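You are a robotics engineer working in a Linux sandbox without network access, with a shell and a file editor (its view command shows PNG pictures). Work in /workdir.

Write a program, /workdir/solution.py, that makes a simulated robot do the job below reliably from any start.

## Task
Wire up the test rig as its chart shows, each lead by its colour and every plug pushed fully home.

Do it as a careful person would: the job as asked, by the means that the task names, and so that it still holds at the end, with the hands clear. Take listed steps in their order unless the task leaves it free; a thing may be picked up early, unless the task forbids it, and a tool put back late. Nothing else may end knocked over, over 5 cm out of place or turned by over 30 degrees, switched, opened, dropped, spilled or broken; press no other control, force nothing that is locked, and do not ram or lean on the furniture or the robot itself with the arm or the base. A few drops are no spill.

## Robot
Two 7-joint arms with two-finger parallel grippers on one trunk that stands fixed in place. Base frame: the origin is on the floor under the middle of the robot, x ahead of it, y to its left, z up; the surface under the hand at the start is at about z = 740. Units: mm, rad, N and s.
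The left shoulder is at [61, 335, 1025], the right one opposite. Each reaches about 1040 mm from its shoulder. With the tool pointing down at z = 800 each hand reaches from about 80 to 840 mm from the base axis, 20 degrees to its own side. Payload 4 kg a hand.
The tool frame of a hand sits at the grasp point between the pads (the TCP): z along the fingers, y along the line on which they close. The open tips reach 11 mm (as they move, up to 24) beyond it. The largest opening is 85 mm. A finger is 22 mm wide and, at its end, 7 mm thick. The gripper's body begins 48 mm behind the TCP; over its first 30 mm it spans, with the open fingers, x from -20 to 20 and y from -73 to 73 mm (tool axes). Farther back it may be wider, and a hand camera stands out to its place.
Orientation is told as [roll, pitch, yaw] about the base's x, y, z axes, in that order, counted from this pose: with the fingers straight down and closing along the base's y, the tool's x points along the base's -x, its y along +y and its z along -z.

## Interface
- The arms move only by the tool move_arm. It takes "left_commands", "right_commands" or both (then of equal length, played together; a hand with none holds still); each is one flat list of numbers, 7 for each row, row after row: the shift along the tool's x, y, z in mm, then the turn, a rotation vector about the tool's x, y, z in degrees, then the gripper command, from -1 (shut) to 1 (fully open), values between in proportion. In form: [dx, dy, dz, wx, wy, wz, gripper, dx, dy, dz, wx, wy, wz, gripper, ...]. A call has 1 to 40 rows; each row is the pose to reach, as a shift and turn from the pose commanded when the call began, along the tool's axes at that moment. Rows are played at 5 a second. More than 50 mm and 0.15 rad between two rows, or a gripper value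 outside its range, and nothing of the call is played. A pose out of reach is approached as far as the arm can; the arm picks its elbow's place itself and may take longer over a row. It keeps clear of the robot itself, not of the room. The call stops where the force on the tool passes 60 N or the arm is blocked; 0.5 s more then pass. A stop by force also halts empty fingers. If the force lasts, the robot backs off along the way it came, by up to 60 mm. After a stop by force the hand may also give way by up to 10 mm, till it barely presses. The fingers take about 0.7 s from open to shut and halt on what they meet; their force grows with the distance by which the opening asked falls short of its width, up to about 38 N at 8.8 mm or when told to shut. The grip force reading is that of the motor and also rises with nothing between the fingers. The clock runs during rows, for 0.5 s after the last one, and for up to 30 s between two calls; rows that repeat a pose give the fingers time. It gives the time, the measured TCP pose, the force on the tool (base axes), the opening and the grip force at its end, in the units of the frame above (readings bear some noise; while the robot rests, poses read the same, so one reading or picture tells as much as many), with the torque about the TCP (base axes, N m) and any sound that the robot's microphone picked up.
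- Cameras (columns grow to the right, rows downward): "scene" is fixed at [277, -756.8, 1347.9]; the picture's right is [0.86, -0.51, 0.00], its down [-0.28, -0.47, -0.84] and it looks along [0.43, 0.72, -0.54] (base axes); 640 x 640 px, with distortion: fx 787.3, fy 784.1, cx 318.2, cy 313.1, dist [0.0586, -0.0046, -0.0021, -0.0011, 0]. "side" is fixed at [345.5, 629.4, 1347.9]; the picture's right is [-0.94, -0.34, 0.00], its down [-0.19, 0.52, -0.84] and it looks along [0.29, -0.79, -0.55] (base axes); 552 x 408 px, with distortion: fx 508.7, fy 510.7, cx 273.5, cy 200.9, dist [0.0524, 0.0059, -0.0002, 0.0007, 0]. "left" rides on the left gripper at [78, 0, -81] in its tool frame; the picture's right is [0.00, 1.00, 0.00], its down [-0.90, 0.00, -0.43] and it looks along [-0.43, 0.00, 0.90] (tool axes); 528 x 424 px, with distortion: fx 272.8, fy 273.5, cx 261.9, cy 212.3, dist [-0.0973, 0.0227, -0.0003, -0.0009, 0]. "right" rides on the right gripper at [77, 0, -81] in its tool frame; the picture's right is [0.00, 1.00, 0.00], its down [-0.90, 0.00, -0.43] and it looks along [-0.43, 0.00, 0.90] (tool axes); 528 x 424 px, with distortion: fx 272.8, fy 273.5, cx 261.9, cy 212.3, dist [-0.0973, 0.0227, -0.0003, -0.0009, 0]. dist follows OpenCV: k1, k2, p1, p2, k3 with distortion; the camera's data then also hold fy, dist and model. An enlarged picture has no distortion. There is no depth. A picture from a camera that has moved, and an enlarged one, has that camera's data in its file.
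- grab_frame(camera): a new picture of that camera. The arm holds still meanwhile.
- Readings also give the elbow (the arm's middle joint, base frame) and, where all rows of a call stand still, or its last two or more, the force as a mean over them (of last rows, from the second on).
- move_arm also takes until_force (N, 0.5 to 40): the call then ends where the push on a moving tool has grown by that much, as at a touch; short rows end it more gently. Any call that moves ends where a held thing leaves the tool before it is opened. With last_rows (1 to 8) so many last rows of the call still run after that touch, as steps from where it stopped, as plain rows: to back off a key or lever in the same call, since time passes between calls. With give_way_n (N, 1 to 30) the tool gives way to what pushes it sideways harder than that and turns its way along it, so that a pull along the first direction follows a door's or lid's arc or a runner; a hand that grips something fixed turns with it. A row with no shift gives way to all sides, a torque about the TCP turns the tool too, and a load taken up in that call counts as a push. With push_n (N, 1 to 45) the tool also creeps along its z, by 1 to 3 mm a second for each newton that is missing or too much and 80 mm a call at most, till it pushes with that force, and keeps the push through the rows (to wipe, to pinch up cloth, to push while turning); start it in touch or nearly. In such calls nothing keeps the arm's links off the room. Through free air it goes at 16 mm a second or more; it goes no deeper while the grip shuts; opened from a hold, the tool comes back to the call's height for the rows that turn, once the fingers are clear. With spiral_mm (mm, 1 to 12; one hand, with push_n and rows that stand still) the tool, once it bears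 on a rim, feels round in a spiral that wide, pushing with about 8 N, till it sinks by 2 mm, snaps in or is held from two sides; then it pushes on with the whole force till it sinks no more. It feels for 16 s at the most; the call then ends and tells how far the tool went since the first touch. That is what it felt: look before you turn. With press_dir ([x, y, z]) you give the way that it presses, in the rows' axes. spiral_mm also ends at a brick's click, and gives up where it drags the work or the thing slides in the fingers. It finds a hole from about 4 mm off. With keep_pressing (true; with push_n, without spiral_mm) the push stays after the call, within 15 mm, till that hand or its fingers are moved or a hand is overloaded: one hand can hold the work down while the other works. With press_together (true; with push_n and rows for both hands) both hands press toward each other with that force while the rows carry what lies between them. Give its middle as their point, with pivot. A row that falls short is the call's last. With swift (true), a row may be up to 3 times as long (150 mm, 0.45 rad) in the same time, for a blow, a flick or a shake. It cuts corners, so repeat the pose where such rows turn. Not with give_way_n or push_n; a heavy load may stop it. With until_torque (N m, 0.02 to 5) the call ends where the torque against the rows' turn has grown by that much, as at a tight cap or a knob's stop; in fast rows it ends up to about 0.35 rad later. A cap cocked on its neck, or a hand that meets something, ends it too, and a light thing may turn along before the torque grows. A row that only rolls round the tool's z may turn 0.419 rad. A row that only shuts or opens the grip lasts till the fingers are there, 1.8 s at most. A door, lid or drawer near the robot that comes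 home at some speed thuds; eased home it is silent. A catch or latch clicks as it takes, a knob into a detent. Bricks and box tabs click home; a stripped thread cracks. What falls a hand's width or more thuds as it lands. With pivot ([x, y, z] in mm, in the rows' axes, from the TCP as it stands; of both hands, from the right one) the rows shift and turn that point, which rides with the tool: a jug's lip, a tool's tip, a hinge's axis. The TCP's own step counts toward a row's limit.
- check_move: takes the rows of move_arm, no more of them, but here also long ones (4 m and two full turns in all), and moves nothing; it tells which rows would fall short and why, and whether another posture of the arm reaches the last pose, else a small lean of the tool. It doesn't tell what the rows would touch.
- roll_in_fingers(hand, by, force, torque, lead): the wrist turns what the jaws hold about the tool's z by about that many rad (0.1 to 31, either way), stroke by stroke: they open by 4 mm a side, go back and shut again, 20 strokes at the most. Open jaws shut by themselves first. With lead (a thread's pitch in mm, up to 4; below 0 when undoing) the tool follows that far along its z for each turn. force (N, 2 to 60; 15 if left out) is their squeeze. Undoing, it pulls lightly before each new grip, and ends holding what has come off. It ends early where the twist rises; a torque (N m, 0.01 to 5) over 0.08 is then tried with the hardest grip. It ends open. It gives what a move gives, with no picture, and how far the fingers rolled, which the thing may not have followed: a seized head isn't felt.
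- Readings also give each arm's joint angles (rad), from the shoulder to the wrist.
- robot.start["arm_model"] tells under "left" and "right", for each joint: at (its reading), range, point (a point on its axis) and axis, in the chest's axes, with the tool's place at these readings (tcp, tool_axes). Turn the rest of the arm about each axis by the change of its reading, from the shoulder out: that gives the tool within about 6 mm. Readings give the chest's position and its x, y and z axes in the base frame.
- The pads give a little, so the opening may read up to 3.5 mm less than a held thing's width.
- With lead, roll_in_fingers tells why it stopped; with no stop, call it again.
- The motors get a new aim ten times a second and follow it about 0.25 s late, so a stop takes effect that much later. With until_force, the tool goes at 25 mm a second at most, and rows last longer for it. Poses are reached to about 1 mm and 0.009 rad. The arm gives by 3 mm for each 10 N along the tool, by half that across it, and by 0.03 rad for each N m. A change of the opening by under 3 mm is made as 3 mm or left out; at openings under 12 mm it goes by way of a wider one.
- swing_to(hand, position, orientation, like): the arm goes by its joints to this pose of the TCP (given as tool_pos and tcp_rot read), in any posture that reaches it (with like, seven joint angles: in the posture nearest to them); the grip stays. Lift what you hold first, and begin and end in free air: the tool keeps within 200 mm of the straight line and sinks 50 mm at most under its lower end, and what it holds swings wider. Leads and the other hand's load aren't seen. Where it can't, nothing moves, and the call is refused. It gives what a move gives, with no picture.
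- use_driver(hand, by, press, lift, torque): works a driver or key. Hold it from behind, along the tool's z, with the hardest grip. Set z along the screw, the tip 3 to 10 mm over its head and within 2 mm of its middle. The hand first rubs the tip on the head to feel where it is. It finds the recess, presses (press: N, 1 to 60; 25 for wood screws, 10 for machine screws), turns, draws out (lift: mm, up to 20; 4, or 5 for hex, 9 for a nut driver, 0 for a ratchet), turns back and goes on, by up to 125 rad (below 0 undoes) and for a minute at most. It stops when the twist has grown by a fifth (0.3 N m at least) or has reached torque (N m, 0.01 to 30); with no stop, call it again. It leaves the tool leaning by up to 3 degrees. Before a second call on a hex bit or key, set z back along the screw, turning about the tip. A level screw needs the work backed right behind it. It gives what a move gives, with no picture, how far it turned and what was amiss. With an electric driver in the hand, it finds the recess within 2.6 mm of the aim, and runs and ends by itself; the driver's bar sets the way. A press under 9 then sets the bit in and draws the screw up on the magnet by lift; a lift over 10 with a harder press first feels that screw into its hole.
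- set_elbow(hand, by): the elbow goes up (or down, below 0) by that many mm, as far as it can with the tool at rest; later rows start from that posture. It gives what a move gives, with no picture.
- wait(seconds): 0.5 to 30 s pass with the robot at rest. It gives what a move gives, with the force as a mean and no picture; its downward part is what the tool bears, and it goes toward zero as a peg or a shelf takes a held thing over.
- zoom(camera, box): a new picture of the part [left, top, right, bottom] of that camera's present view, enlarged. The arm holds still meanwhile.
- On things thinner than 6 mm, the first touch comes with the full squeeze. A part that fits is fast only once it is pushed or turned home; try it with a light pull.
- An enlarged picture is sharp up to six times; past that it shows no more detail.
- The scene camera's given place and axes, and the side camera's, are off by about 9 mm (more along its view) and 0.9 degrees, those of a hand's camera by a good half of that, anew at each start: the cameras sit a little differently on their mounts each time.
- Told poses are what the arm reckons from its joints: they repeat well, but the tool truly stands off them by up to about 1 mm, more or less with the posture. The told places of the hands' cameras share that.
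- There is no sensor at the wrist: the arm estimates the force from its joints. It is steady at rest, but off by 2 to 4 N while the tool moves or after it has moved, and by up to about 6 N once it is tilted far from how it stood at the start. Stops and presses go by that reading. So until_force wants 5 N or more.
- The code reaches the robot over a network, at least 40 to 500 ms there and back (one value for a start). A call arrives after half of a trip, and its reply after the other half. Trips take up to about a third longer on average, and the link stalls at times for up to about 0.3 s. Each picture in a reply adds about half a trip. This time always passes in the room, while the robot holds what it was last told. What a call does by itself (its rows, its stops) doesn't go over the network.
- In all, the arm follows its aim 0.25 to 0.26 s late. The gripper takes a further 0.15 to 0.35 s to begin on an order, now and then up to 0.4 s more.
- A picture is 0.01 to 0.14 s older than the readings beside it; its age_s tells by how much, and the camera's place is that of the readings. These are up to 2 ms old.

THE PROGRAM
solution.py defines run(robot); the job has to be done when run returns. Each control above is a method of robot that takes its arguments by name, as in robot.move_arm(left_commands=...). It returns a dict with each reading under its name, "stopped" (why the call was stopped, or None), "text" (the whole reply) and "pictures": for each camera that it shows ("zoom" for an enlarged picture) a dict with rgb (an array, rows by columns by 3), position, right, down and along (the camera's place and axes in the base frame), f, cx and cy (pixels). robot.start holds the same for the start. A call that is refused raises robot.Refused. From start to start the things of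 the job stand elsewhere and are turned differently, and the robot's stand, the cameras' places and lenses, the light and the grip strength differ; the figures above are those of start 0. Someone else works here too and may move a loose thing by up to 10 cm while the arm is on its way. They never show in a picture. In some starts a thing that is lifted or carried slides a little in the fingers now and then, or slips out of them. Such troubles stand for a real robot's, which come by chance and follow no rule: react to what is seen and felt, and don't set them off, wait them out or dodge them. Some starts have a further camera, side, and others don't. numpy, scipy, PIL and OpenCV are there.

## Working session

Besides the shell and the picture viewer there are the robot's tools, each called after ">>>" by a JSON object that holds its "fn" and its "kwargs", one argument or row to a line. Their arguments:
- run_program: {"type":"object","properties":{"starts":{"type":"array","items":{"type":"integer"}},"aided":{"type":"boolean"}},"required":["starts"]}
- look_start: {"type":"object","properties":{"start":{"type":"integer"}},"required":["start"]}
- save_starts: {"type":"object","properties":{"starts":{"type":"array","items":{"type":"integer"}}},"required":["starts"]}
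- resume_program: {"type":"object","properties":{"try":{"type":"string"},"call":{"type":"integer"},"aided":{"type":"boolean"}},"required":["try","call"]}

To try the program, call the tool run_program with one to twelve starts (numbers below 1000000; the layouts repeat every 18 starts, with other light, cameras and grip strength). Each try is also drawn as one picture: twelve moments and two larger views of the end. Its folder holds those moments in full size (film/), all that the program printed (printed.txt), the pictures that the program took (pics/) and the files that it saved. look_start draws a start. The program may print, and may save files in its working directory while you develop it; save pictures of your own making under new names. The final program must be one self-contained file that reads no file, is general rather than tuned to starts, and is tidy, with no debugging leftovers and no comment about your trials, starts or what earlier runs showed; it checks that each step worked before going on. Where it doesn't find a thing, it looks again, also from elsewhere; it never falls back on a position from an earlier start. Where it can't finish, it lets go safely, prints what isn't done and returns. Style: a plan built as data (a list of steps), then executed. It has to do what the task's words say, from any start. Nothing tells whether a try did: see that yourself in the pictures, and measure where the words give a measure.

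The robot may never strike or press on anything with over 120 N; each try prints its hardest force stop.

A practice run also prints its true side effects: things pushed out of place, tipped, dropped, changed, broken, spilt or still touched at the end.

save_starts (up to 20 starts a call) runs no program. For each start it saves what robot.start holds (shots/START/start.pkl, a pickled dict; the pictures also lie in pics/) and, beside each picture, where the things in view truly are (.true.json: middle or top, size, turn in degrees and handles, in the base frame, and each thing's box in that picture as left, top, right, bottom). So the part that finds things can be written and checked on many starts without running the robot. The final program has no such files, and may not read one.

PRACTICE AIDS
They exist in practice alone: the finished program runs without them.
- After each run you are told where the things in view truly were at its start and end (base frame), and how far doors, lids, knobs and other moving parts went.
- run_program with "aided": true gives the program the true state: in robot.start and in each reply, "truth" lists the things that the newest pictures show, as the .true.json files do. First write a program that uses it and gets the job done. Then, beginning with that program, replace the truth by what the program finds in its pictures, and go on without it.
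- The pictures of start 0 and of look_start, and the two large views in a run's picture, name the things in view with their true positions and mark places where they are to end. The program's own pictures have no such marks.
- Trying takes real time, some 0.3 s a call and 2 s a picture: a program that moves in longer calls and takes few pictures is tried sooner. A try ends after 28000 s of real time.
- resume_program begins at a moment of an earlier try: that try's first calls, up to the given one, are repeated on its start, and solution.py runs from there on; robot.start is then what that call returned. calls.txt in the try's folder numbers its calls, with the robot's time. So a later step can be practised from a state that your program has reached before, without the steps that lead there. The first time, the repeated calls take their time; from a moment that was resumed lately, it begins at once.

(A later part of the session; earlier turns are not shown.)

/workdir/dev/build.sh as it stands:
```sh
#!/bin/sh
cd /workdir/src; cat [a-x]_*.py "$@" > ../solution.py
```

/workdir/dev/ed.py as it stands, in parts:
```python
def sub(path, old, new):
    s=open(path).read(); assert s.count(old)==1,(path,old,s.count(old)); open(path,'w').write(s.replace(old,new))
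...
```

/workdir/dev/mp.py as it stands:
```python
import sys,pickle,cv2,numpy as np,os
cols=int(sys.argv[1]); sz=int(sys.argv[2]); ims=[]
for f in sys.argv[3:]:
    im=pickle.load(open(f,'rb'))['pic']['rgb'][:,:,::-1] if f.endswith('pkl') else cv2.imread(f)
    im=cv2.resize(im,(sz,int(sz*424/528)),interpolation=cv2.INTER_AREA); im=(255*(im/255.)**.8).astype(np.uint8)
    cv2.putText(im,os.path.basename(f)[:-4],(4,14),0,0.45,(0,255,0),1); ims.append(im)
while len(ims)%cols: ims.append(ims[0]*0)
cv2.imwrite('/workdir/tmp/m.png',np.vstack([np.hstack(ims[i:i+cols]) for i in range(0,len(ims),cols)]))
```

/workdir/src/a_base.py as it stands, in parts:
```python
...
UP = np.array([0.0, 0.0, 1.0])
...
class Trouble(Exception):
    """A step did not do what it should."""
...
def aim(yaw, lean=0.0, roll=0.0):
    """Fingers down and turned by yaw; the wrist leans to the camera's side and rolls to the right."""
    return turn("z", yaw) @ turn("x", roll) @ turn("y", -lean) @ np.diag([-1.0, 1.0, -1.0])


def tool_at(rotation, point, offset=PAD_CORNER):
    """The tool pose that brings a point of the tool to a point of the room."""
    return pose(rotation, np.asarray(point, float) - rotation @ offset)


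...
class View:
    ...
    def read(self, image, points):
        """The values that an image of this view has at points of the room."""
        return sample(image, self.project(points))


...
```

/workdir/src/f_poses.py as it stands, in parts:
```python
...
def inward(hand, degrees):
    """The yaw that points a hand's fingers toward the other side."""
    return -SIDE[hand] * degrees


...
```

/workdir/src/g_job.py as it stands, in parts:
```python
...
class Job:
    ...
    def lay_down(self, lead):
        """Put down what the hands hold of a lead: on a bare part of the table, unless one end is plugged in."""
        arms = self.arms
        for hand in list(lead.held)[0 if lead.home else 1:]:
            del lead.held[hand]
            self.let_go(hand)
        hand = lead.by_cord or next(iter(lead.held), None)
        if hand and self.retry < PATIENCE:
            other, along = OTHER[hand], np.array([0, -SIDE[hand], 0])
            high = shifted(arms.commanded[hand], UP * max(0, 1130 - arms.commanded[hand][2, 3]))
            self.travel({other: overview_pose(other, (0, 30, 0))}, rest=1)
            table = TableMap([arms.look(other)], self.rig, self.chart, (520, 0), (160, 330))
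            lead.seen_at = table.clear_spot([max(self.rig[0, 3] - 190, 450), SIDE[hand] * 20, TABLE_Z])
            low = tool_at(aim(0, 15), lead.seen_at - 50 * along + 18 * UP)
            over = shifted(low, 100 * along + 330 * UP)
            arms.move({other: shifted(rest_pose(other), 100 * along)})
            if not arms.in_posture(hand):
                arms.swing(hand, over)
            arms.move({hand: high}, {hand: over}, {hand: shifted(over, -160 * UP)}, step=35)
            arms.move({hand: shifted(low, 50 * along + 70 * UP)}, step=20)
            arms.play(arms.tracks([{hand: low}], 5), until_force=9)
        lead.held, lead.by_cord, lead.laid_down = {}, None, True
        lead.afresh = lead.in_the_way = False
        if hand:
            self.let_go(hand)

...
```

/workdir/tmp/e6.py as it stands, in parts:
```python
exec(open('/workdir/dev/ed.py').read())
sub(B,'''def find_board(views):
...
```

View /workdir/tmp/m.png

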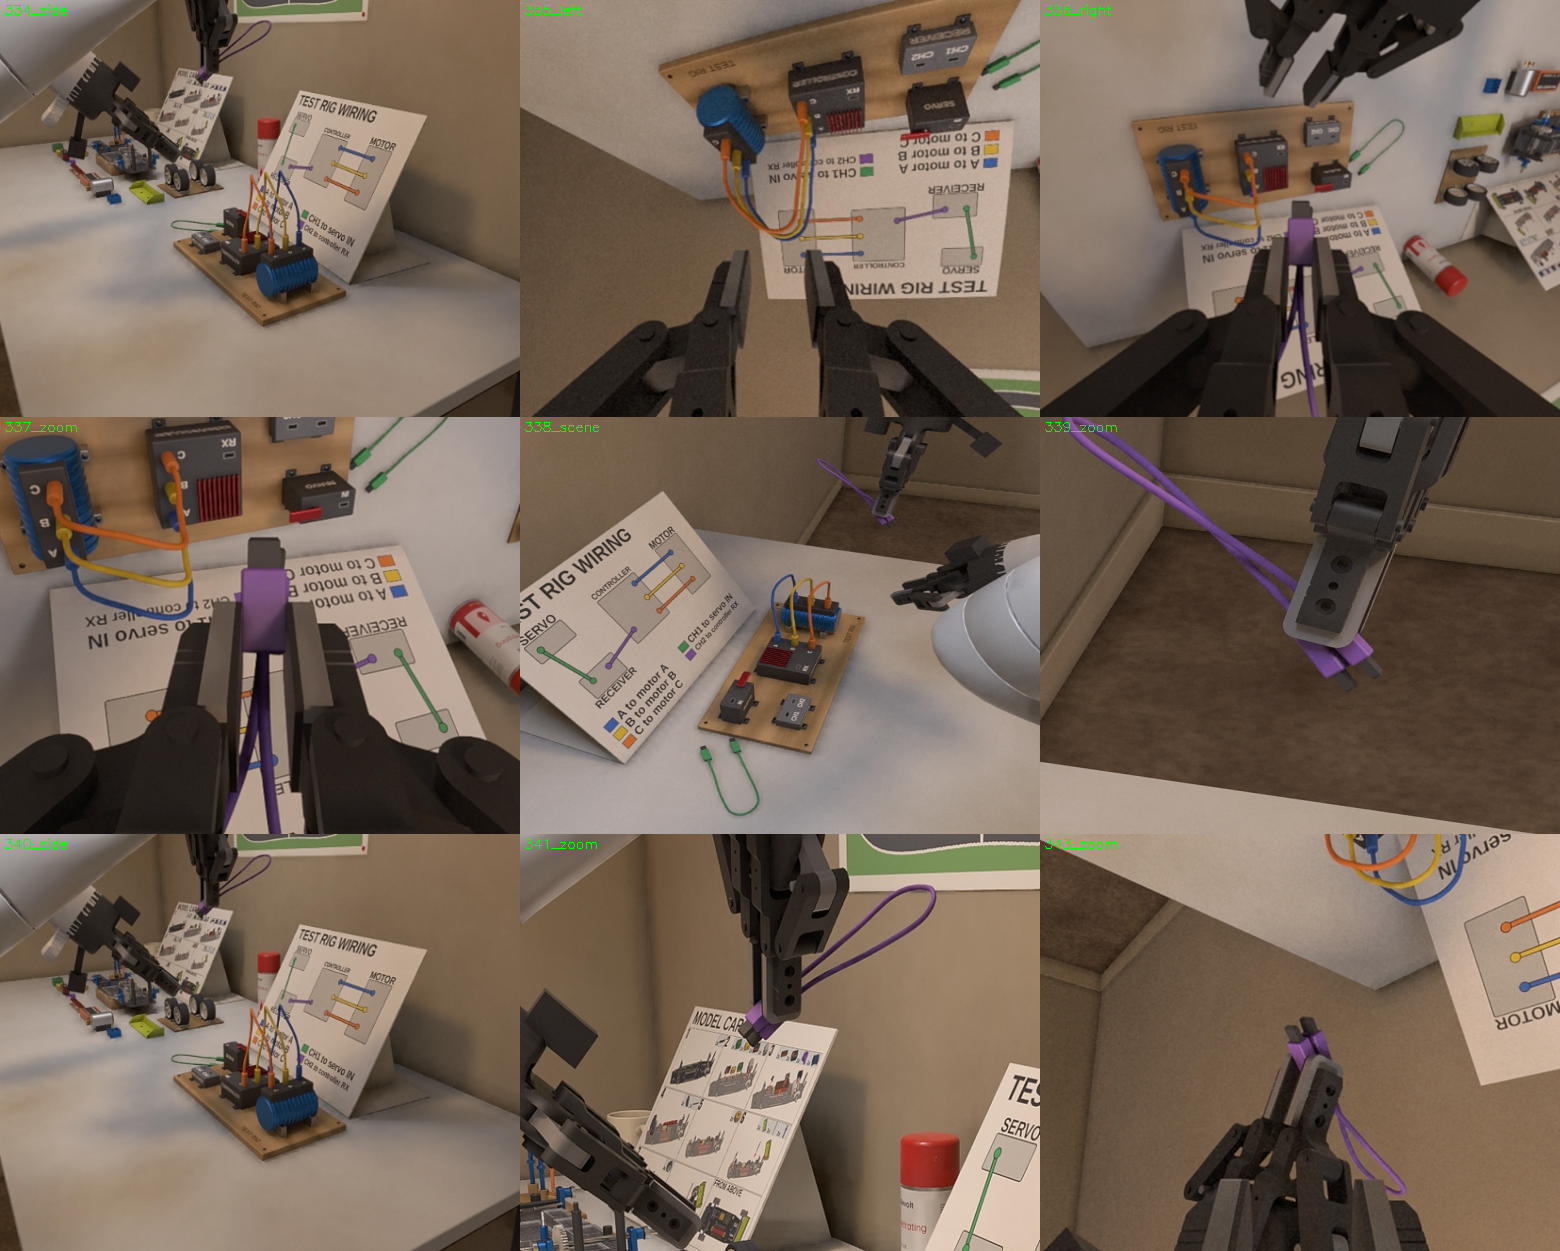

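```bash
cd /workdir && cat src/y_dbg.py | head -70; cat src/y_fault.py; cat dev/ed.py
```

```text
import pickle, functools, traceback
np.set_printoptions(precision=1, suppress=True, linewidth=200)
DBG = dict(n=0, step='', job=None, calls=0)
def _L():
    st = DBG['job'].step
    return st[1] if st and len(st) > 1 else None
def _t(): return DBG['job'].arms.readings['time_s']
def keep(name, v, extra=None):
    pickle.dump(dict(extra=extra, pic=dict(rgb=v.rgb, right=v.told[:3,0], down=v.told[:3,1], along=v.told[:3,2], position=v.told[:3,3], f=v.focal[0], fy=v.focal[1], cx=v.centre[0], cy=v.centre[1], dist=v.dist), hand=v.hand, tools=v.tools, widths=v.widths, white=v.camera.white, seat=v.camera.seat), open(name + '.pkl', 'wb'))
    return v
def tplugs(a, colour):
    return [(np.array(t['centre']), t['yaw'], t['tilt']) for t in a.readings.get('truth', []) if t['name'] == colour + ' plug']
def notes(a):
    return [l[:260] for l in a.readings.get('text', '').split('\n') if not l.startswith(('left_', 'right_', 'chest', 'time')) and 'joints allow' not in l]
def _view(self, hand, picture, _old=Arms.view):
    v = _old(self, hand, picture); DBG['n'] += 1; job = DBG['job']; c = _L().colour if _L() else ''
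    return keep('%03d_%s_%s_%s' % (DBG['n'], c, DBG['step'], hand), v, dict(truth=tplugs(self, c), colour=c, rig=job.rig, chart=job.chart, held=dict(_L().held) if _L() else None, sockets=_L().sockets if _L() else None))
Arms.view = _view
def _note(self, reply, _old=Arms.note):
    r = _old(self, reply); DBG['calls'] += 1
    for h in HANDS:
        q = np.array(self.readings[h + '_joint angles']); R = np.array(self.robot.start['arm_model'][h]['range']); m = np.minimum(q - R[:, 0], R[:, 1] - q); m[1] = min(m[1], q[1]); m[5] = min(m[5], q[5])
        DBG.setdefault('m' + h, []).append((float(round(m.min(), 2)), int(m.argmin()) + 1)); DBG.setdefault('e' + h, []).append(round(self.readings[h + '_elbow'][2]))
    n = [l for l in notes(self) if l and not l.startswith(('stops so far', 'Picture', 'picture'))]
    if n and (reply.get('stopped') or 'heard' in reply.get('text', '') or 'reach' in reply.get('text', '')): print('      ! c%d' % DBG['calls'], n)
    if DBG.get('press') and DBG['press'] in _L().held:
        job, hand = DBG['job'], DBG['press']; lead = _L(); p = self.tool(hand) @ lead.held[hand]; s = job.seat_of(lead, hand)
        DBG.setdefault('log', []).append(('        tip', (carry(p, lead.kind.tip) - s[:3, 3]).round(2), 'rot', np.degrees(spin_of(p[:3, :3] @ s[:3, :3].T)), 'F', self.force(hand), 'cmd', self.commanded[hand][:3, 3] - self.tool(hand)[:3, 3], self.width(hand)))
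    return r
Arms.note = _note
def _init(self, robot, _old=Job.__init__):
    _old(self, robot); DBG['job'] = self
Job.__init__ = _init
def _wrap(name, top):
    old = getattr(Job, name)
    @functools.wraps(old)
    def f(self, *a, **k):
        if top:
            DBG['step'] = name.replace('_', '') + ''.join(x[0].upper() for x in a if isinstance(x, str))
            print('[%.0f s c%d p%d] %s %s %s' % (_t(), DBG['calls'], DBG['n'], name, _L().colour if _L() else '', [x for x in a if isinstance(x, str)]), 'w', self.arms.width('left'), self.arms.width('right'))
        if name == 'press': DBG['press'] = a[1]
        if name == 'settle': DBG['press'] = a[0]
        try: r = old(self, *a, **k)
        finally: DBG['press'] = None
        if name == 'press':
            log = DBG.pop('log', [])
            for l in (log if not r else [log[max(0, len(log) - 3)], log[-1]]): print(*l)
            print('    pressed', r, len(log))
        if name == 'standing': print('    standing', a[1].hand, ['%s%s %.1f' % (l.colour[0], h[0], v) for (l, h), v in r.items()])
        if name == 'choose_grip': print('    choice', 'FACE %d' % heading(r[0][:3, 0]) if r[0] is not None else '', 'tool z', r[1][:3, 2] * 100, 'yaw %d' % heading(np.cross(r[1][:3, 1], UP)))
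        if top: print('    margins', [(min(DBG.pop('m' + h, [9])), min(DBG.pop('e' + h, [9]))) for h in HANDS])
        if name == 'fit_held' and r is not None:
            t = inverse(r) @ self.arms.tool(a[1]); tr = min(tplugs(self.arms, a[0].colour), key=lambda p: np.linalg.norm(p[0] - r[:3, 3]), default=None)
            print('    held', a[1], 'corner', carry(t, PAD_CORNER), 'lean %.1f' % np.degrees(np.arctan2(t[0, 2], -t[2, 2])), 'agree', DBG['agree'], 'err', tr and carry(r, [0, 0, 5.5]) - tr[0])
        elif name == 'fit_held': print('    held NONE', DBG['agree'])
        if name == 'survey_rig': print('    rig', self.rig[:3, 3], heading(self.rig[:3, 0]))
        return r
    setattr(Job, name, f)
for _n in dir(Job):
    if _n in ('survey_rig', 'read_wiring', 'pick_up', 'take_first', 'take_second', 'measure_plugs', 'plug_in', 'inspect', 'take_stock', 'stand_clear', 'lay_down', 'unplug', 'push_home', 'relocate_rig', 'drag_clear'): _wrap(_n, True)
    if _n in ('press', 'settle', 'fit_held', 'socket_views', 'standing', 'choose_grip'): _wrap(_n, False)
def fit_plug(*a, _old=fit_plug, **k):
    r = _old(*a, **k); DBG['agree'] = ['%d/%d' % (x.sum(), len(x)) for x in r[1]]; return r
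def find_plugs(view, colour, kind, guess, reach, _old=find_plugs):
    r = _old(view, colour, kind, guess, reach); tr = tplugs(DBG['job'].arms, colour); R = turn('z', heading(guess[:3, 0])).T
    print('    p%d plugs' % DBG['n'], [(R @ (p[:3, 3] - guess[:3, 3]), 'tilt', R @ p[:3, 2] * 57, 'yaw %d' % wrap(heading(p[:3, 0]) - heading(guess[:3, 0])), 'err', min((R @ (carry(p, [0, 0, 5.5]) - t[0]) for t in tr), key=np.linalg.norm, default=None)) for p in r], 'true', [R @ (t[0] - guess[:3, 3] - [0, 0, 5.5]) for t in tr] if len(r) < 1 else '')
    return r
def cord_shift(*a, _old=cord_shift):
    r = _old(*a); print('    cord shift', r, 'at', a[2].mean(0)); return r
def cord_grips(*a, _old=cord_grips):

import os
START = int(os.getcwd().split('start')[-1]) if 'start' in os.getcwd() else 0
FAULTS = [('takefirst', 1, 'holder'), ('measureplugs', 1, 'left'), ('pluginR', 2, 'right'), ('pluginL', 1, 'left'), ('takesecond', 1, 'holder'),
          ('pluginR', 2, 'left'), ('measureplugs', 1, 'right'), ('pickup', 2, 'holder')]
FIRED = set(); CNT = Counter()
def _fmove(self, *w, _old=Arms.move, **k):
    _old(self, *w, **k)
    lead = _L()
    if lead is None or not lead.in_hand() or lead.colour in FIRED or lead.in_the_way: return
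    i = DBG['job'].leads.index(lead)
    if (i + START) % 2 and i < 3: return
    step, n, hand = FAULTS[(START + 3 * i) % len(FAULTS)]
    if DBG['step'] != step: return
    CNT[lead.colour] += 1
    if CNT[lead.colour] < n: return
    FIRED.add(lead.colour)
    if hand == 'holder': hand = lead.by_cord or next(iter(lead.held))
    self.opening[hand] = 20.0; self.play({hand: [self.commanded[hand]] * 6}); self.opening[hand] = 0; self.play({hand: [self.commanded[hand]] * 4})
    raise Trouble('FAULT %s %s' % (lead.colour, hand))
Arms.move = _fmove
def sub(path, old, new):
    s=open(path).read(); assert s.count(old)==1,(path,old,s.count(old)); open(path,'w').write(s.replace(old,new))
def cut(path, start, end, new):
    s=open(path).read(); a=s.index(start); b=s.index(end,a) if end else len(s); open(path,'w').write(s[:a]+new+s[b:])
A,B,C,D,E,F,G,H,Y=['/workdir/src/'+n+'.py' for n in 'a_base b_rig c_chart d_lead e_plug f_poses g_job h_plan y_dbg'.split()]
```

```bash
cd /workdir && python3 - <<'EOF'
exec(open('/workdir/dev/ed.py').read())
sub(G, """            low = tool_at(aim(0, 15), lead.seen_at - 50 * along + 18 * UP)
""", """            yaw = 0 if lead.by_cord else inward(hand, 60)  # a held plug's cord arches ahead: not toward the rig
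            low = tool_at(aim(yaw, 15), lead.seen_at - 50 * along + 18 * UP)
""")
EOF
cat > src/y_lay.py <<'EOF'

LAID = set()
def _second(self, lead, _old=Job.take_second):
    if lead.colour not in LAID and lead.colour != 'yellow':
        LAID.add(lead.colour); lead.afresh = True
        raise Trouble('FORCED lay down')
    return _old(self, lead)
Job.take_second = _second
EOF
dev/build.sh y_dbg.py y_lay.py && sed -n 70,120p src/y_dbg.py
```

```text
def cord_grips(*a, _old=cord_grips):
    r = _old(*a); print('    line', len(a[0]), 'z', a[0][::30, 2].round(), 'grips', [(round(c), h[0], round(heading(-t[:3, 0])), o) for c, h, t, o in r[:3]]); return r
def find_rings(view, rig, reach, names=SOCKETS, least=0.68, _old=find_rings):
    r = _old(view, rig, reach, names, least)
    if len(names) == 1: print('    ring', view.hand, [((p - view.project(carry(rig, SOCKETS[n]))) / view.scale(carry(rig, SOCKETS[n]))) for n, p in r.items()])
    return r
def detours(*a, _old=detours):
    print('    DETOUR'); return _old(*a)
def _spread(self, hand, _old=Arms.spread_elbow):
    n, z, T = DBG['calls'], self.readings[hand + '_elbow'][2], self.tool(hand); _old(self, hand)
    if DBG['calls'] > n: print('    elbow', hand, z, '->', self.readings[hand + '_elbow'][2], (self.tool(hand) - T)[:3, 3], self.joints(hand))
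Arms.spread_elbow = _spread
def _grip(self, hand, opening, _old=Arms.grip):
    w = _old(self, hand, opening); print('    grip', hand, opening, '->', w, 'corner', carry(self.tool(hand), PAD_CORNER)); return w
Arms.grip = _grip
def _lag(self, hand, _old=Arms.lag):
    r = _old(self, hand); DBG.setdefault('lag', []).append(r); return r
Arms.lag = _lag
def _move(self, *w, _old=Arms.move, **k):
    try: return _old(self, *w, **k)
    except Trouble as e:
        print('    MOVE', e, traceback.extract_stack()[-2].name, traceback.extract_stack()[-2].lineno, [(h, w[-1][h][:3, 3] - self.tool(h)[:3, 3], round(stretch(h, w[-1][h])), np.array(self.readings[h + '_joint angles'])) for h in w[-1]]); raise
Arms.move = _move

def execute(job, plan, _old=execute):
    try: _old(job, plan)
    except (ValueError, IndexError, cv2.error): traceback.print_exc(file=__import__('sys').stdout); raise
    except Exception as e: DBG.setdefault('setbacks', []).append('%.0fs %s: %s' % (_t(), DBG['step'], str(e)[:70])); raise
def run(robot, _old=run):
    import sys; out = sys.stdout; sys.stdout = open('log.txt', 'w', buffering=1)
    try: _old(robot)
    finally: sys.stdout = out
    print(open('log.txt').read().splitlines()[-1][:200]); print('SETBACKS', len(DBG.get('setbacks', [])), *DBG.get('setbacks', [])[:8], sep='\n  '); print('HOME', [len(l.home) for l in DBG['job'].leads], 'lag', np.percentile(DBG['lag'], [50, 90, 100]))
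```

>>> {"fn": "run_program", "kwargs": {
  "starts": [1130,1151,1200,1069]
}}

```text
start 1130: the program ran to its end; ended at 1054 s after 820 calls; force stops 0; side effects: none; picture: runs/031_start1130/film.png
truly, at the start (base frame, mm): blue lead middle [743.0, -455.0, 743.0]; blue plug middle [713.0, -383.0, 745.0], turned 7.0 degrees; blue plug middle [755.0, -378.0, 745.0], turned 7.0 degrees; yellow lead middle [616.0, -449.0, 743.0]; yellow plug middle [614.0, -370.0, 745.0], turned -14.0 degrees; yellow plug middle [655.0, -380.0, 745.0], turned -14.0 degrees; orange lead middle [440.0, -334.0, 743.0]; orange plug middle [396.0, -269.0, 745.0], turned 18.0 degrees; orange plug middle [436.0, -256.0, 745.0], turned 18.0 degrees; green lead middle [735.0, 127.0, 742.0]; green plug middle [679.0, 79.0, 743.0], turned -32.0 degrees; green plug middle [715.0, 56.0, 743.0], turned -32.0 degrees; purple lead middle [445.0, 73.0, 742.0]; purple plug middle [461.0, 1.0, 743.0], turned 28.0 degrees; purple plug middle [498.0, 21.0, 743.0], turned 28.0 degrees; car wheel middle [690.0, 371.0, 774.0], turned -90.0 degrees
truly, at the end (base frame, mm): blue lead middle [634.0, -184.0, 879.0]; blue plug middle [643.0, -145.0, 793.0], turned -6.0 degrees; blue plug middle [643.0, -234.0, 824.0], turned -52.0 degrees; yellow lead middle [617.0, -182.0, 880.0]; yellow plug middle [615.0, -234.0, 824.0], turned 16.0 degrees; yellow plug middle [615.0, -145.0, 794.0], turned 56.0 degrees; orange lead middle [587.0, -182.0, 880.0]; orange plug middle [587.0, -234.0, 824.0], turned -4.0 degrees; orange plug middle [587.0, -145.0, 793.0], turned 53.0 degrees; green lead middle [637.0, 13.0, 833.0]; green plug middle [655.0, 22.0, 808.0], turned 91.0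 degrees; green plug middle [580.0, 6.0, 778.0], turned -90.0 degrees; purple lead middle [585.0, -62.0, 854.0]; purple plug middle [580.0, -24.0, 778.0], turned -90.0 degrees; purple plug middle [593.0, -91.0, 794.0], turned -90.0 degrees; motor heatsink middle [510.0, 400.0, 749.0], turned -90.0 degrees
done: all leads are plugged in as the chart shows
SETBACKS
  12
  71s takefirst: FORCED lay down
  320s takefirst: FORCED lay down
  359s pickup: the fingers did not get the orange cord
  506s takefirst: FORCED lay down
  660s takefirst: FORCED lay down
  747s pickup: the green lead is not in sight
  832s measureplugs: the left hand fell short of its aim
  869s pluginL: the left hand fell short of its aim
HOME [2, 2, 2, 2, 2] lag [  0.8   1.4 199. ]

start 1151: the program ran to its end; ended at 797 s after 613 calls; force stops 0; side effects: none; picture: runs/031_start1151/film.png
truly, at the start (base frame, mm): blue lead middle [720.0, -294.0, 743.0]; blue plug middle [693.0, -221.0, 745.0], turned 5.0 degrees; blue plug middle [735.0, -217.0, 745.0], turned 5.0 degrees; yellow lead middle [579.0, -260.0, 743.0]; yellow plug middle [588.0, -183.0, 745.0], turned -23.0 degrees; yellow plug middle [627.0, -199.0, 745.0], turned -22.0 degrees; orange lead middle [417.0, -235.0, 743.0]; orange plug middle [443.0, -161.0, 745.0], turned -35.0 degrees; orange plug middle [478.0, -185.0, 745.0], turned -35.0 degrees; green lead middle [637.0, 304.0, 742.0]; green plug middle [614.0, 233.0, 743.0], turned -1.0 degrees; green plug middle [656.0, 232.0, 743.0], turned -1.0 degrees; purple lead middle [512.0, 327.0, 742.0]; purple plug middle [510.0, 253.0, 743.0], turned 14.0 degrees; purple plug middle [551.0, 263.0, 743.0], turned 14.0 degrees; wiring chart middle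 [870.0, 88.0, 873.0], turned -85.0 degrees
truly, at the end (base frame, mm): blue lead middle [644.0, -32.0, 880.0]; blue plug middle [643.0, -84.0, 824.0], turned 12.0 degrees; blue plug middle [643.0, 5.0, 794.0], turned 58.0 degrees; yellow lead middle [616.0, -31.0, 880.0]; yellow plug middle [615.0, -84.0, 823.0], turned 10.0 degrees; yellow plug middle [615.0, 5.0, 793.0], turned 56.0 degrees; orange lead middle [588.0, -30.0, 880.0]; orange plug middle [587.0, -84.0, 824.0], turned -6.0 degrees; orange plug middle [587.0, 5.0, 794.0], turned 55.0 degrees; green lead middle [631.0, 129.0, 826.0]; green plug middle [655.0, 172.0, 808.0], turned -89.0 degrees; green plug middle [580.0, 156.0, 778.0], turned -90.0 degrees; purple lead middle [606.0, 103.0, 787.0]; purple plug middle [580.0, 126.0, 778.0], turned 91.0 degrees; purple plug middle [593.0, 59.0, 794.0], turned 91.0 degrees; motor heatsink middle [510.0, 550.0, 749.0], turned -90.0 degrees
done: all leads are plugged in as the chart shows
SETBACKS
  5
  56s takefirst: FORCED lay down
  296s takefirst: FORCED lay down
  446s takefirst: FORCED lay down
  514s pickup: the purple lead is not in sight
  655s takefirst: FORCED lay down
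HOME [2, 2, 2, 2, 2] lag [0.8 1.3 3. ]

start 1200: the program ran to its end; ended at 1006 s after 734 calls; force stops 0; side effects: none; picture: runs/031_start1200/film.png
truly, at the start (base frame, mm): blue lead middle [721.0, -309.0, 743.0]; blue plug middle [679.0, -243.0, 745.0], turned 18.0 degrees; blue plug middle [719.0, -230.0, 745.0], turned 18.0 degrees; yellow lead middle [503.0, -171.0, 743.0]; yellow plug middle [477.0, -97.0, 745.0], turned 4.0 degrees; yellow plug middle [519.0, -94.0, 745.0], turned 4.0 degrees; orange lead middle [502.0, -306.0, 743.0]; orange plug middle [505.0, -229.0, 748.0], turned -18.0 degrees; orange plug middle [547.0, -241.0, 745.0], turned -20.0 degrees; green lead middle [780.0, 302.0, 742.0]; green plug middle [756.0, 232.0, 743.0], turned -2.0 degrees; green plug middle [798.0, 231.0, 743.0], turned -2.0 degrees; purple lead middle [512.0, 300.0, 742.0]; purple plug middle [499.0, 228.0, 743.0], turned 6.0 degrees; purple plug middle [541.0, 232.0, 743.0], turned 6.0 degrees; wiring chart middle [855.0, -32.0, 873.0], turned -92.0 degrees
truly, at the end (base frame, mm): blue lead middle [642.0, -31.0, 880.0]; blue plug middle [643.0, -84.0, 824.0], turned -6.0 degrees; blue plug middle [643.0, 5.0, 794.0], turned 52.0 degrees; yellow lead middle [615.0, -31.0, 880.0]; yellow plug middle [615.0, -84.0, 823.0], turned 8.0 degrees; yellow plug middle [615.0, 5.0, 794.0], turned 55.0 degrees; orange lead middle [574.0, -34.0, 878.0]; orange plug middle [587.0, 5.0, 793.0], turned 9.0 degrees; orange plug middle [587.0, -84.0, 824.0], turned -50.0 degrees; green lead middle [630.0, 194.0, 807.0]; green plug middle [655.0, 172.0, 808.0], turned 91.0 degrees; green plug middle [580.0, 156.0, 778.0], turned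 90.0 degrees; purple lead middle [597.0, 112.0, 790.0]; purple plug middle [580.0, 126.0, 778.0], turned 90.0 degrees; purple plug middle [593.0, 59.0, 794.0], turned 90.0 degrees; motor heatsink middle [510.0, 550.0, 749.0], turned -90.0 degrees
done: all leads are plugged in as the chart shows
SETBACKS
  8
  58s takefirst: FORCED lay down
  86s pickup: the yellow lead is in the way of the blue one
  358s takefirst: FORCED lay down
  518s takefirst: FORCED lay down
  597s pickup: the purple lead is not in sight
  750s takefirst: FORCED lay down
  844s pickup: the green lead is not in sight
  911s takesecond: the fingers did not get the green plug
HOME [2, 2, 2, 2, 2] lag [0.8 1.3 3. ]

start 1069: the program ran to its end; ended at 1344 s after 1100 calls; force stops 0; side effects: none; picture: runs/031_start1069/film.png
truly, at the start (base frame, mm): blue lead middle [752.0, -362.0, 743.0]; blue plug middle [753.0, -284.0, 745.0], turned -16.0 degrees; blue plug middle [793.0, -296.0, 745.0], turned -16.0 degrees; yellow lead middle [492.0, -306.0, 743.0]; yellow plug middle [471.0, -231.0, 745.0], turned 0.0 degrees; yellow plug middle [513.0, -231.0, 745.0], turned 1.0 degrees; orange lead middle [492.0, -378.0, 745.0]; orange plug middle [451.0, -310.0, 745.0], turned 16.0 degrees; orange plug middle [494.0, -301.0, 745.0], turned 13.0 degrees; green lead middle [639.0, 254.0, 742.0]; green plug middle [635.0, 180.0, 743.0], turned 14.0 degrees; green plug middle [675.0, 190.0, 743.0], turned 14.0 degrees; purple lead middle [410.0, 143.0, 742.0]; purple plug middle [429.0, 71.0, 743.0], turned 31.0 degrees; purple plug middle [465.0, 93.0, 743.0], turned 31.0 degrees
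truly, at the end (base frame, mm): blue lead middle [644.0, -131.0, 880.0]; blue plug middle [643.0, -184.0, 823.0], turned 10.0 degrees; blue plug middle [643.0, -95.0, 793.0], turned 59.0 degrees; yellow lead middle [617.0, -132.0, 880.0]; yellow plug middle [615.0, -184.0, 824.0], turned 3.0 degrees; yellow plug middle [615.0, -95.0, 793.0], turned 53.0 degrees; orange lead middle [587.0, -132.0, 880.0]; orange plug middle [587.0, -184.0, 824.0], turned -2.0 degrees; orange plug middle [587.0, -95.0, 793.0], turned 57.0 degrees; green lead middle [625.0, 35.0, 849.0]; green plug middle [655.0, 72.0, 808.0], turned -91.0 degrees; green plug middle [580.0, 56.0, 778.0], turned -89.0 degrees; purple lead middle [620.0, -9.0, 805.0]; purple plug middle [580.0, 26.0, 778.0], turned -89.0 degrees; purple plug middle [593.0, -41.0, 794.0], turned -90.0 degrees; motor heatsink middle [510.0, 450.0, 749.0], turned -90.0 degrees
done: all leads are plugged in as the chart shows
SETBACKS
  18
  64s takefirst: FORCED lay down
  160s pickup: the orange lead is in the way of the yellow one
  310s takefirst: FORCED lay down
  449s takefirst: no purple plug hangs in sight
  504s takefirst: no purple plug hangs in sight
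  556s takefirst: the hands would touch
  608s pickup: the purple lead is not in sight
  645s takefirst: FORCED lay down
HOME [2, 2, 2, 2, 2] lag [0.8 1.3 2.8]
```

```bash
cd /workdir && for r in 1151 1200 1130; do echo == $r; grep -E "^\[|setback|MOVE|line " runs/031_start$r/log.txt | awk '/purple|green|setback|MOVE|line/' | cut -c1-190 | tail -42; done
```

```text
== 1151
    line 287 z [742. 742. 742. 742. 742. 742. 742. 742. 742. 742.] grips [(0, 'r', 3, 2), (5, 'r', 3, 2), (6, 'r', -13, 8)]
setback: FORCED lay down
    line 290 z [742. 742. 742. 742. 742. 742. 742. 742. 742. 742.] grips [(5, 'r', -27, 3), (10, 'l', -27, 3), (10, 'r', -27, 3)]
    line 297 z [742. 742. 742. 742. 742. 742. 742. 742. 742. 742.] grips [(0, 'r', -27, 0), (5, 'r', -27, 0), (6, 'r', -46, 6)]
    line 294 z [742. 742. 742. 742. 742. 742. 742. 742. 742. 742.] grips [(6, 'r', -55, 6), (11, 'r', -55, 6), (21, 'r', -73, 12)]
setback: FORCED lay down
    line 283 z [746. 747. 749. 752. 757. 757. 755. 751. 750. 748.] grips [(35, 'l', -28, 31), (35, 'r', 9, 29), (40, 'l', -28, 31)]
[413 s c302 p70] pick_up purple [] w 16.7 16.7
    line 280 z [742. 742. 742. 742. 742. 742. 742. 742. 742. 742.] grips [(5, 'l', 16, 2), (6, 'l', 34, 8), (11, 'l', 34, 8)]
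[431 s c312 p72] take_first purple [] w 1.2 23.9
setback: FORCED lay down
[446 s c321 p74] lay_down purple [] w 26.0 10.8
[464 s c329 p75] pick_up purple [] w 26.0 26.0
setback: the purple lead is not in sight
[514 s c368 p96] pick_up purple [] w 23.2 22.9
    line 209 z [751. 758. 771. 779. 752. 744. 745.] grips [(57, 'r', -22, 61), (62, 'r', -22, 61), (63, 'r', -47, 67)]
[543 s c386 p102] take_first purple [] w 23.2 1.2
[559 s c395 p104] take_second purple [] w 11.2 26.4
[576 s c403 p106] measure_plugs purple [] w 11.2 11.2
[581 s c409 p110] plug_in purple ['right'] w 10.8 11.2
[601 s c426 p113] plug_in purple ['left'] w 10.8 18.0
[621 s c444 p115] pick_up green [] w 18.0 18.0
    line 276 z [742. 742. 742. 742. 742. 742. 742. 742. 742. 742.] grips [(0, 'l', -4, 2), (5, 'l', -4, 2), (6, 'l', 13, 4)]
[640 s c454 p117] take_first green [] w 0.9 23.9
setback: FORCED lay down
[655 s c463 p119] lay_down green [] w 25.7 11.2
[672 s c471 p120] pick_up green [] w 25.7 26.0
    line 271 z [742. 742. 742. 742. 742. 742. 742. 742. 742. 742.] grips [(8, 'r', -52, 5), (10, 'r', -69, 1), (13, 'r', -52, 5)]
[694 s c482 p122] take_first green [] w 25.7 1.2
[711 s c492 p124] take_second green [] w 11.2 26.0
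[745 s c514 p133] measure_plugs green [] w 11.2 11.2
[748 s c519 p137] plug_in green ['right'] w 11.2 11.2
[772 s c540 p140] plug_in green ['left'] w 10.8 18.0
== 1200
    line 285 z [742. 742. 742. 742. 742. 742. 742. 742. 742. 742.] grips [(0, 'r', 15, 2), (5, 'r', 15, 2), (6, 'r', -3, 8)]
setback: FORCED lay down
    line 280 z [746. 746. 747. 750. 755. 757. 755. 750. 750. 750.] grips [(48, 'r', -26, 45), (51, 'l', -26, 45), (53, 'r', -26, 45)]
setback: the yellow lead is in the way of the blue one
    line 310 z [742. 742. 742. 742. 742. 742. 742. 742. 742. 742. 742.] grips [(18, 'r', -54, 19), (23, 'r', -54, 19), (30, 'r', -67, 25)]
    line 281 z [746. 746. 746. 749. 754. 757. 754. 750. 748. 748.] grips [(48, 'r', -25, 44), (51, 'l', -25, 44), (53, 'r', -25, 44)]
    line 309 z [742. 742. 742. 742. 742. 742. 742. 742. 742. 742. 742.] grips [(6, 'r', 38, 6), (11, 'r', 38, 6), (12, 'r', 19, 12)]
    line 292 z [742. 742. 742. 742. 742. 742. 742. 742. 742. 742.] grips [(5, 'r', -20, 0), (6, 'r', -38, 6), (11, 'r', -38, 6)]
setback: FORCED lay down
    line 272 z [742. 747. 748. 751. 756. 767. 756. 751. 750. 750.] grips [(18, 'l', 14, 12), (21, 'r', 14, 12), (23, 'l', 14, 12)]
[483 s c337 p79] pick_up purple [] w 16.7 17.3
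    line 280 z [742. 742. 742. 742. 742. 742. 742. 742. 742. 742.] grips [(5, 'l', 8, 2), (6, 'l', 25, 8), (6, 'l', -9, 4)]
[501 s c347 p81] take_first purple [] w 1.1 24.0
setback: FORCED lay down
[518 s c356 p83] lay_down purple [] w 25.9 11.1
[535 s c364 p84] pick_up purple [] w 25.9 25.9
setback: the purple lead is not in sight
[597 s c410 p108] pick_up purple [] w 22.7 22.7
    line 214 z [750. 756. 771. 778. 751. 742. 744. 744.] grips [(58, 'r', -21, 62), (63, 'r', -21, 62), (65, 'l', -21, 62)]
[626 s c428 p114] take_first purple [] w 22.7 1.1
[642 s c437 p116] take_second purple [] w 11.1 26.5
[667 s c450 p120] measure_plugs purple [] w 10.8 11.1
[670 s c455 p124] plug_in purple ['right'] w 11.1 11.1
[697 s c477 p127] plug_in purple ['left'] w 10.8 18.1
[716 s c492 p129] pick_up green [] w 18.1 18.1
    line 278 z [742. 742. 742. 742. 742. 742. 742. 742. 742. 742.] grips [(0, 'l', -6, 2), (5, 'l', -6, 2), (6, 'l', 10, 4)]
[735 s c502 p131] take_first green [] w 1.6 24.0
setback: FORCED lay down
[750 s c511 p133] lay_down green [] w 26.5 10.8
[768 s c519 p134] pick_up green [] w 26.5 25.9
setback: the green lead is not in sight
[844 s c574 p162] pick_up green [] w 23.5 22.7
    line 199 z [750. 757. 770. 776. 749. 744. 745.] grips [(52, 'r', -33, 55), (57, 'r', -33, 55), (57, 'r', -54, 61)]
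[874 s c592 p168] take_first green [] w 23.5 1.1
[890 s c601 p170] take_second green [] w 11.1 26.5
setback: the fingers did not get the green plug
[911 s c611 p172] take_second green [] w 11.1 25.7
[929 s c620 p174] measure_plugs green [] w 11.1 11.1
[933 s c625 p178] plug_in green ['right'] w 11.1 11.1
[980 s c666 p183] plug_in green ['left'] w 11.1 18.1
== 1130
[545 s c368 p81] take_first purple [] w 1.7 23.2
[564 s c379 p84] take_second purple [] w 25.5 11.2
[583 s c389 p87] measure_plugs purple [] w 10.9 11.2
[586 s c394 p91] plug_in purple ['right'] w 10.9 11.2
[607 s c412 p94] plug_in purple ['left'] w 10.9 17.1
[626 s c428 p96] pick_up green [] w 17.1 17.1
    line 275 z [742. 742. 742. 742. 742. 742. 742. 742. 742. 742.] grips [(0, 'l', -33, 2), (5, 'l', -33, 2), (6, 'l', -17, 4)]
[645 s c438 p98] take_first green [] w 1.1 24.1
setback: FORCED lay down
[660 s c447 p100] lay_down green [] w 26.0 10.9
[678 s c455 p101] pick_up green [] w 26.0 26.0
setback: the green lead is not in sight
[747 s c507 p128] pick_up green [] w 22.7 22.7
    line 199 z [751. 758. 772. 776. 747. 744. 745.] grips [(53, 'r', -35, 56), (58, 'r', -35, 56), (58, 'l', -35, 56)]
[776 s c525 p134] take_first green [] w 1.1 22.7
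[795 s c536 p137] take_second green [] w 26.3 10.9
[827 s c549 p141] measure_plugs green [] w 11.2 10.9
    MOVE the left hand fell short of its aim measure_plugs 1473 [('left', array([ 38.2,  95.2, 106.1]), 391, array([ 1.1,  1.1, -0.2,  1.2,  1.3,  1.7, -0.5])), ('right', array([  1.9, -13.2
setback: the left hand fell short of its aim
[832 s c551 p141] measure_plugs green [] w 11.2 10.9
[837 s c556 p145] plug_in green ['right'] w 11.2 10.9
[865 s c578 p148] plug_in green ['left'] w 11.2 17.9
    MOVE the left hand fell short of its aim bring_over 1527 [('left', array([20.9, 21. , -0.1]), 450, array([ 0.1,  1.1, -1.1,  1.9,  2.2,  1.4,  1. ])), ('right', array([-14.6,  -3.7,  -3.
setback: the left hand fell short of its aim
[869 s c580 p148] plug_in green ['left'] w 11.2 17.6
    MOVE stopped in row 4 (left hand): the arm was blocked; the commanded pose is now the measured one bring_over 1527 [('left', array([48.1, 70.3, 14.4]), 450, array([ 0.2,  1.1, -1.1,  1.9
setback: stopped in row 4 (left hand): the arm was blocked; the commanded pose is now the measured one
[872 s c582 p148] plug_in green ['left'] w 11.2 17.6
    MOVE stopped in row 5 (left hand): the arm was blocked; the commanded pose is now the measured one bring_over 1527 [('left', array([56.8, 81.7, 16. ]), 450, array([ 0.2,  1. , -1.1,  1.9
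setback: stopped in row 5 (left hand): the arm was blocked; the commanded pose is now the measured one
[874 s c583 p148] lay_down green [] w 11.2 17.6
[877 s c585 p148] unplug green ['right'] w 26.0 16.5
setback: there is no green plug in receiver CH1
[897 s c596 p148] pick_up green [] w 26.0 26.0
    line 206 z [753. 751. 742. 748. 756. 763. 768.] grips [(4, 'l', 12, 4), (9, 'l', 12, 4), (10, 'l', 6, 2)]
[926 s c615 p154] take_first green [] w 2.0 22.7
[948 s c628 p158] take_second green [] w 26.0 11.2
setback: the fingers did not get the green plug
[970 s c641 p162] take_second green [] w 25.5 11.2
[1002 s c654 p166] measure_plugs green [] w 11.2 11.2
[1004 s c659 p170] plug_in green ['right'] w 11.2 11.2
[1024 s c675 p173] plug_in green ['left'] w 11.2 17.1
```

```bash
cd /workdir && grep -E "^\[|setback|MOVE" runs/031_start1069/log.txt | cut -c1-170 | sed -n 26,100p
```

```text
[296 s c232 p58] take_first orange [] w 23.5 3.1
setback: FORCED lay down
[310 s c243 p61] take_stock  [] w 10.3 25.9
[310 s c243 p61] lay_down orange [] w 10.3 25.9
[326 s c251 p62] pick_up orange [] w 25.7 25.9
[349 s c265 p66] take_first orange [] w 25.7 2.9
[362 s c274 p68] take_second orange [] w 10.3 25.9
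[374 s c283 p71] measure_plugs orange [] w 10.3 10.3
[377 s c289 p75] plug_in orange ['right'] w 10.3 10.3
[395 s c309 p78] plug_in orange ['left'] w 10.3 16.8
[415 s c331 p80] pick_up purple [] w 16.8 16.8
[441 s c347 p82] take_first purple [] w 0.0 23.5
setback: no purple plug hangs in sight
[449 s c354 p85] take_stock  [] w 0.0 26.9
[449 s c354 p85] lay_down purple [] w 0.0 26.9
[466 s c362 p86] pick_up purple [] w 25.9 26.9
[496 s c381 p89] take_first purple [] w 0.0 23.5
setback: no purple plug hangs in sight
[504 s c388 p92] take_stock  [] w 0.0 26.9
[504 s c388 p92] lay_down purple [] w 0.0 26.9
[521 s c396 p93] pick_up purple [] w 25.9 26.9
[552 s c415 p96] take_first purple [] w 0.5 23.5
    MOVE the hands would touch take 1391 [('left', array([ -4.5, -15.2,   0.1]), 726, array([ 0.1,  0.7, -1.5,  1.3,  1.4,  1.7,  1.1]))]
setback: the hands would touch
[556 s c418 p97] take_stock  [] w 0.0 26.9
[556 s c418 p97] lay_down purple [] w 0.0 26.9
[574 s c426 p98] pick_up purple [] w 25.9 26.9
setback: the purple lead is not in sight
[608 s c459 p116] take_stock  [] w 22.8 23.5
[608 s c459 p116] pick_up purple [] w 22.8 23.5
[629 s c473 p120] take_first purple [] w 0.0 23.5
setback: FORCED lay down
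[645 s c484 p123] take_stock  [] w 25.9 11.3
[645 s c484 p123] lay_down purple [] w 25.9 11.3
[662 s c492 p124] pick_up purple [] w 25.9 25.7
[685 s c507 p128] take_first purple [] w 22.8 0.7
[701 s c518 p131] take_second purple [] w 11.3 25.9
    MOVE the hands would touch take 1398 [('right', array([ 8.2, 19.3, 13. ]), 536, array([-0.4,  1.4, -2. ,  1.9,  1.7,  1.3,  1.3]))]
setback: the hands would touch
[716 s c528 p135] take_stock  [] w 11.3 25.9
[716 s c528 p135] take_second purple [] w 11.3 25.9
    MOVE the hands would touch take 1398 [('right', array([-21. ,  26.1,  -4.1]), 580, array([-0.2,  1.4, -2.1,  1.1,  1.1,  1.6,  2.5]))]
setback: the hands would touch
[728 s c534 p137] take_stock  [] w 10.8 25.9
[728 s c534 p137] lay_down purple [] w 10.8 25.9
[758 s c544 p138] pick_up purple [] w 25.7 25.9
[790 s c565 p144] take_first purple [] w 1.7 22.8
[817 s c580 p148] take_second purple [] w 25.7 11.3
    MOVE stopped in row 2 (left hand): the arm was blocked (upper arm on something outside); the commanded pose is now the measured one take 1398 [('left', array([ -0.1, 
setback: stopped in row 2 (left hand): the arm was blocked (upper arm on something outside); the commanded pose is now the measured one
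[838 s c589 p150] take_stock  [] w 25.7 11.3
[838 s c589 p150] take_second purple [] w 25.7 11.3
    MOVE stopped in row 14 (left hand): the arm was blocked; the commanded pose is now the measured one take 1398 [('left', array([  1.6, -26.2,   1.3]), 577, array([-0.6
setback: stopped in row 14 (left hand): the arm was blocked; the commanded pose is now the measured one
[853 s c594 p151] take_stock  [] w 25.7 11.3
[853 s c594 p151] take_second purple [] w 25.7 11.3
setback: the purple plug hangs where it can't be taken
[861 s c597 p152] take_stock  [] w 25.7 11.3
[861 s c597 p152] lay_down purple [] w 25.7 11.3
[881 s c605 p153] pick_up purple [] w 25.7 25.7
[904 s c619 p157] take_first purple [] w 0.5 25.7
[923 s c631 p160] take_second purple [] w 26.4 11.3
[944 s c642 p163] measure_plugs purple [] w 11.3 11.3
setback: the purple plug sits badly in the left hand
[953 s c648 p165] take_stock  [] w 25.7 11.3
[953 s c648 p165] take_second purple [] w 25.7 11.3
[977 s c660 p168] measure_plugs purple [] w 10.8 11.3
[980 s c665 p172] plug_in purple ['right'] w 10.8 11.3
[996 s c681 p175] plug_in purple ['left'] w 10.8 17.5
[1013 s c699 p177] pick_up green [] w 17.3 17.5
[1030 s c709 p179] take_first green [] w 0.5 23.5
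setback: FORCED lay down
[1043 s c718 p181] take_stock  [] w 26.4 10.8
[1043 s c718 p181] lay_down green [] w 26.4 10.8
[1059 s c726 p182] pick_up green [] w 26.4 25.7
```

```bash
cd /workdir/runs && python3 ../dev/mp.py 4 400 031_start1151/076_* 031_start1151/100_* 031_start1151/101_* 031_start1151/121_* 031_start1200/085_* 031_start1200/135_* 031_start1130/102_* 031_start1069/081_* 031_start1069/082_* 031_start1069/087_* 031_start1069/094_* 031_start1069/099_* 031_start1069/125_* 031_start1069/139_* 031_start1069/154_* 031_start1069/183_*; grep -A14 -E "^\[415 s" 031_start1069/log.txt | cut -c1-200;  grep -A14 -E "^\[466 s" 031_start1069/log.txt | cut -c1-200
```

```text
[415 s c331 p80] pick_up purple [] w 16.8 16.8
    line 281 z [742. 742. 742. 742. 742. 742. 742. 742. 742. 742.] grips [(0, 'l', 36, 2), (5, 'l', 36, 2), (6, 'l', 51, 8)]
    cord shift [0.  0.5 0. ] at [391.5 168.4 742. ]
      ! c337 ["stopped in row 10 (left hand): the force on the tool changed by as much as was asked; the commanded pose now lies on the row's line, as far along as the tool got"]
    grip left 0 -> 0.0 corner [382.1 180.1 740.6]
    grip left 14 -> 13.9 corner [382.2 179.8 741.8]
    grip left 0 -> 0.0 corner [383.6 184.3 741.2]
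    grip left 14 -> 13.9 corner [383.4 184.5 742.5]
    grip left 0 -> 0.0 corner [378.1 180.9 740.9]
    margins [((0.24, 4), 1184), ((0.57, 6), 1270)]
[441 s c347 p82] take_first purple [] w 0.0 23.5
    p83 plugs [] true []
    p84 plugs [] true []
    p85 plugs [] true []
setback: no purple plug hangs in sight
[466 s c362 p86] pick_up purple [] w 25.9 26.9
    line 283 z [742. 742. 742. 742. 742. 742. 742. 742. 742. 742.] grips [(0, 'l', 37, 2), (5, 'l', 37, 2), (6, 'l', 53, 8)]
    cord shift [0. 0. 0.] at [388.9 167.4 742. ]
      ! c370 ["stopped in row 10 (left hand): the force on the tool changed by as much as was asked; the commanded pose now lies on the row's line, as far along as the tool got"]
    grip left 0 -> 0.0 corner [379.  178.6 739.9]
    grip left 14 -> 13.9 corner [379.  178.7 741.7]
    grip left 0 -> 0.0 corner [383.9 179.5 741.1]
    grip left 14 -> 13.9 corner [383.7 179.4 742.4]
    grip left 0 -> 0.0 corner [377.7 174.7 741.4]
    elbow left 1376.0 -> 1309.8 [ 0.1  0.2 -0.4] [ 0.1  0.8 -1.6  1.7  1.2  1.9  0.7]
    margins [((0.17, 6), 1250), ((0.59, 6), 1276)]
[496 s c381 p89] take_first purple [] w 0.0 23.5
    p90 plugs [] true []
    p91 plugs [] true []
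    p92 plugs [] true []
```

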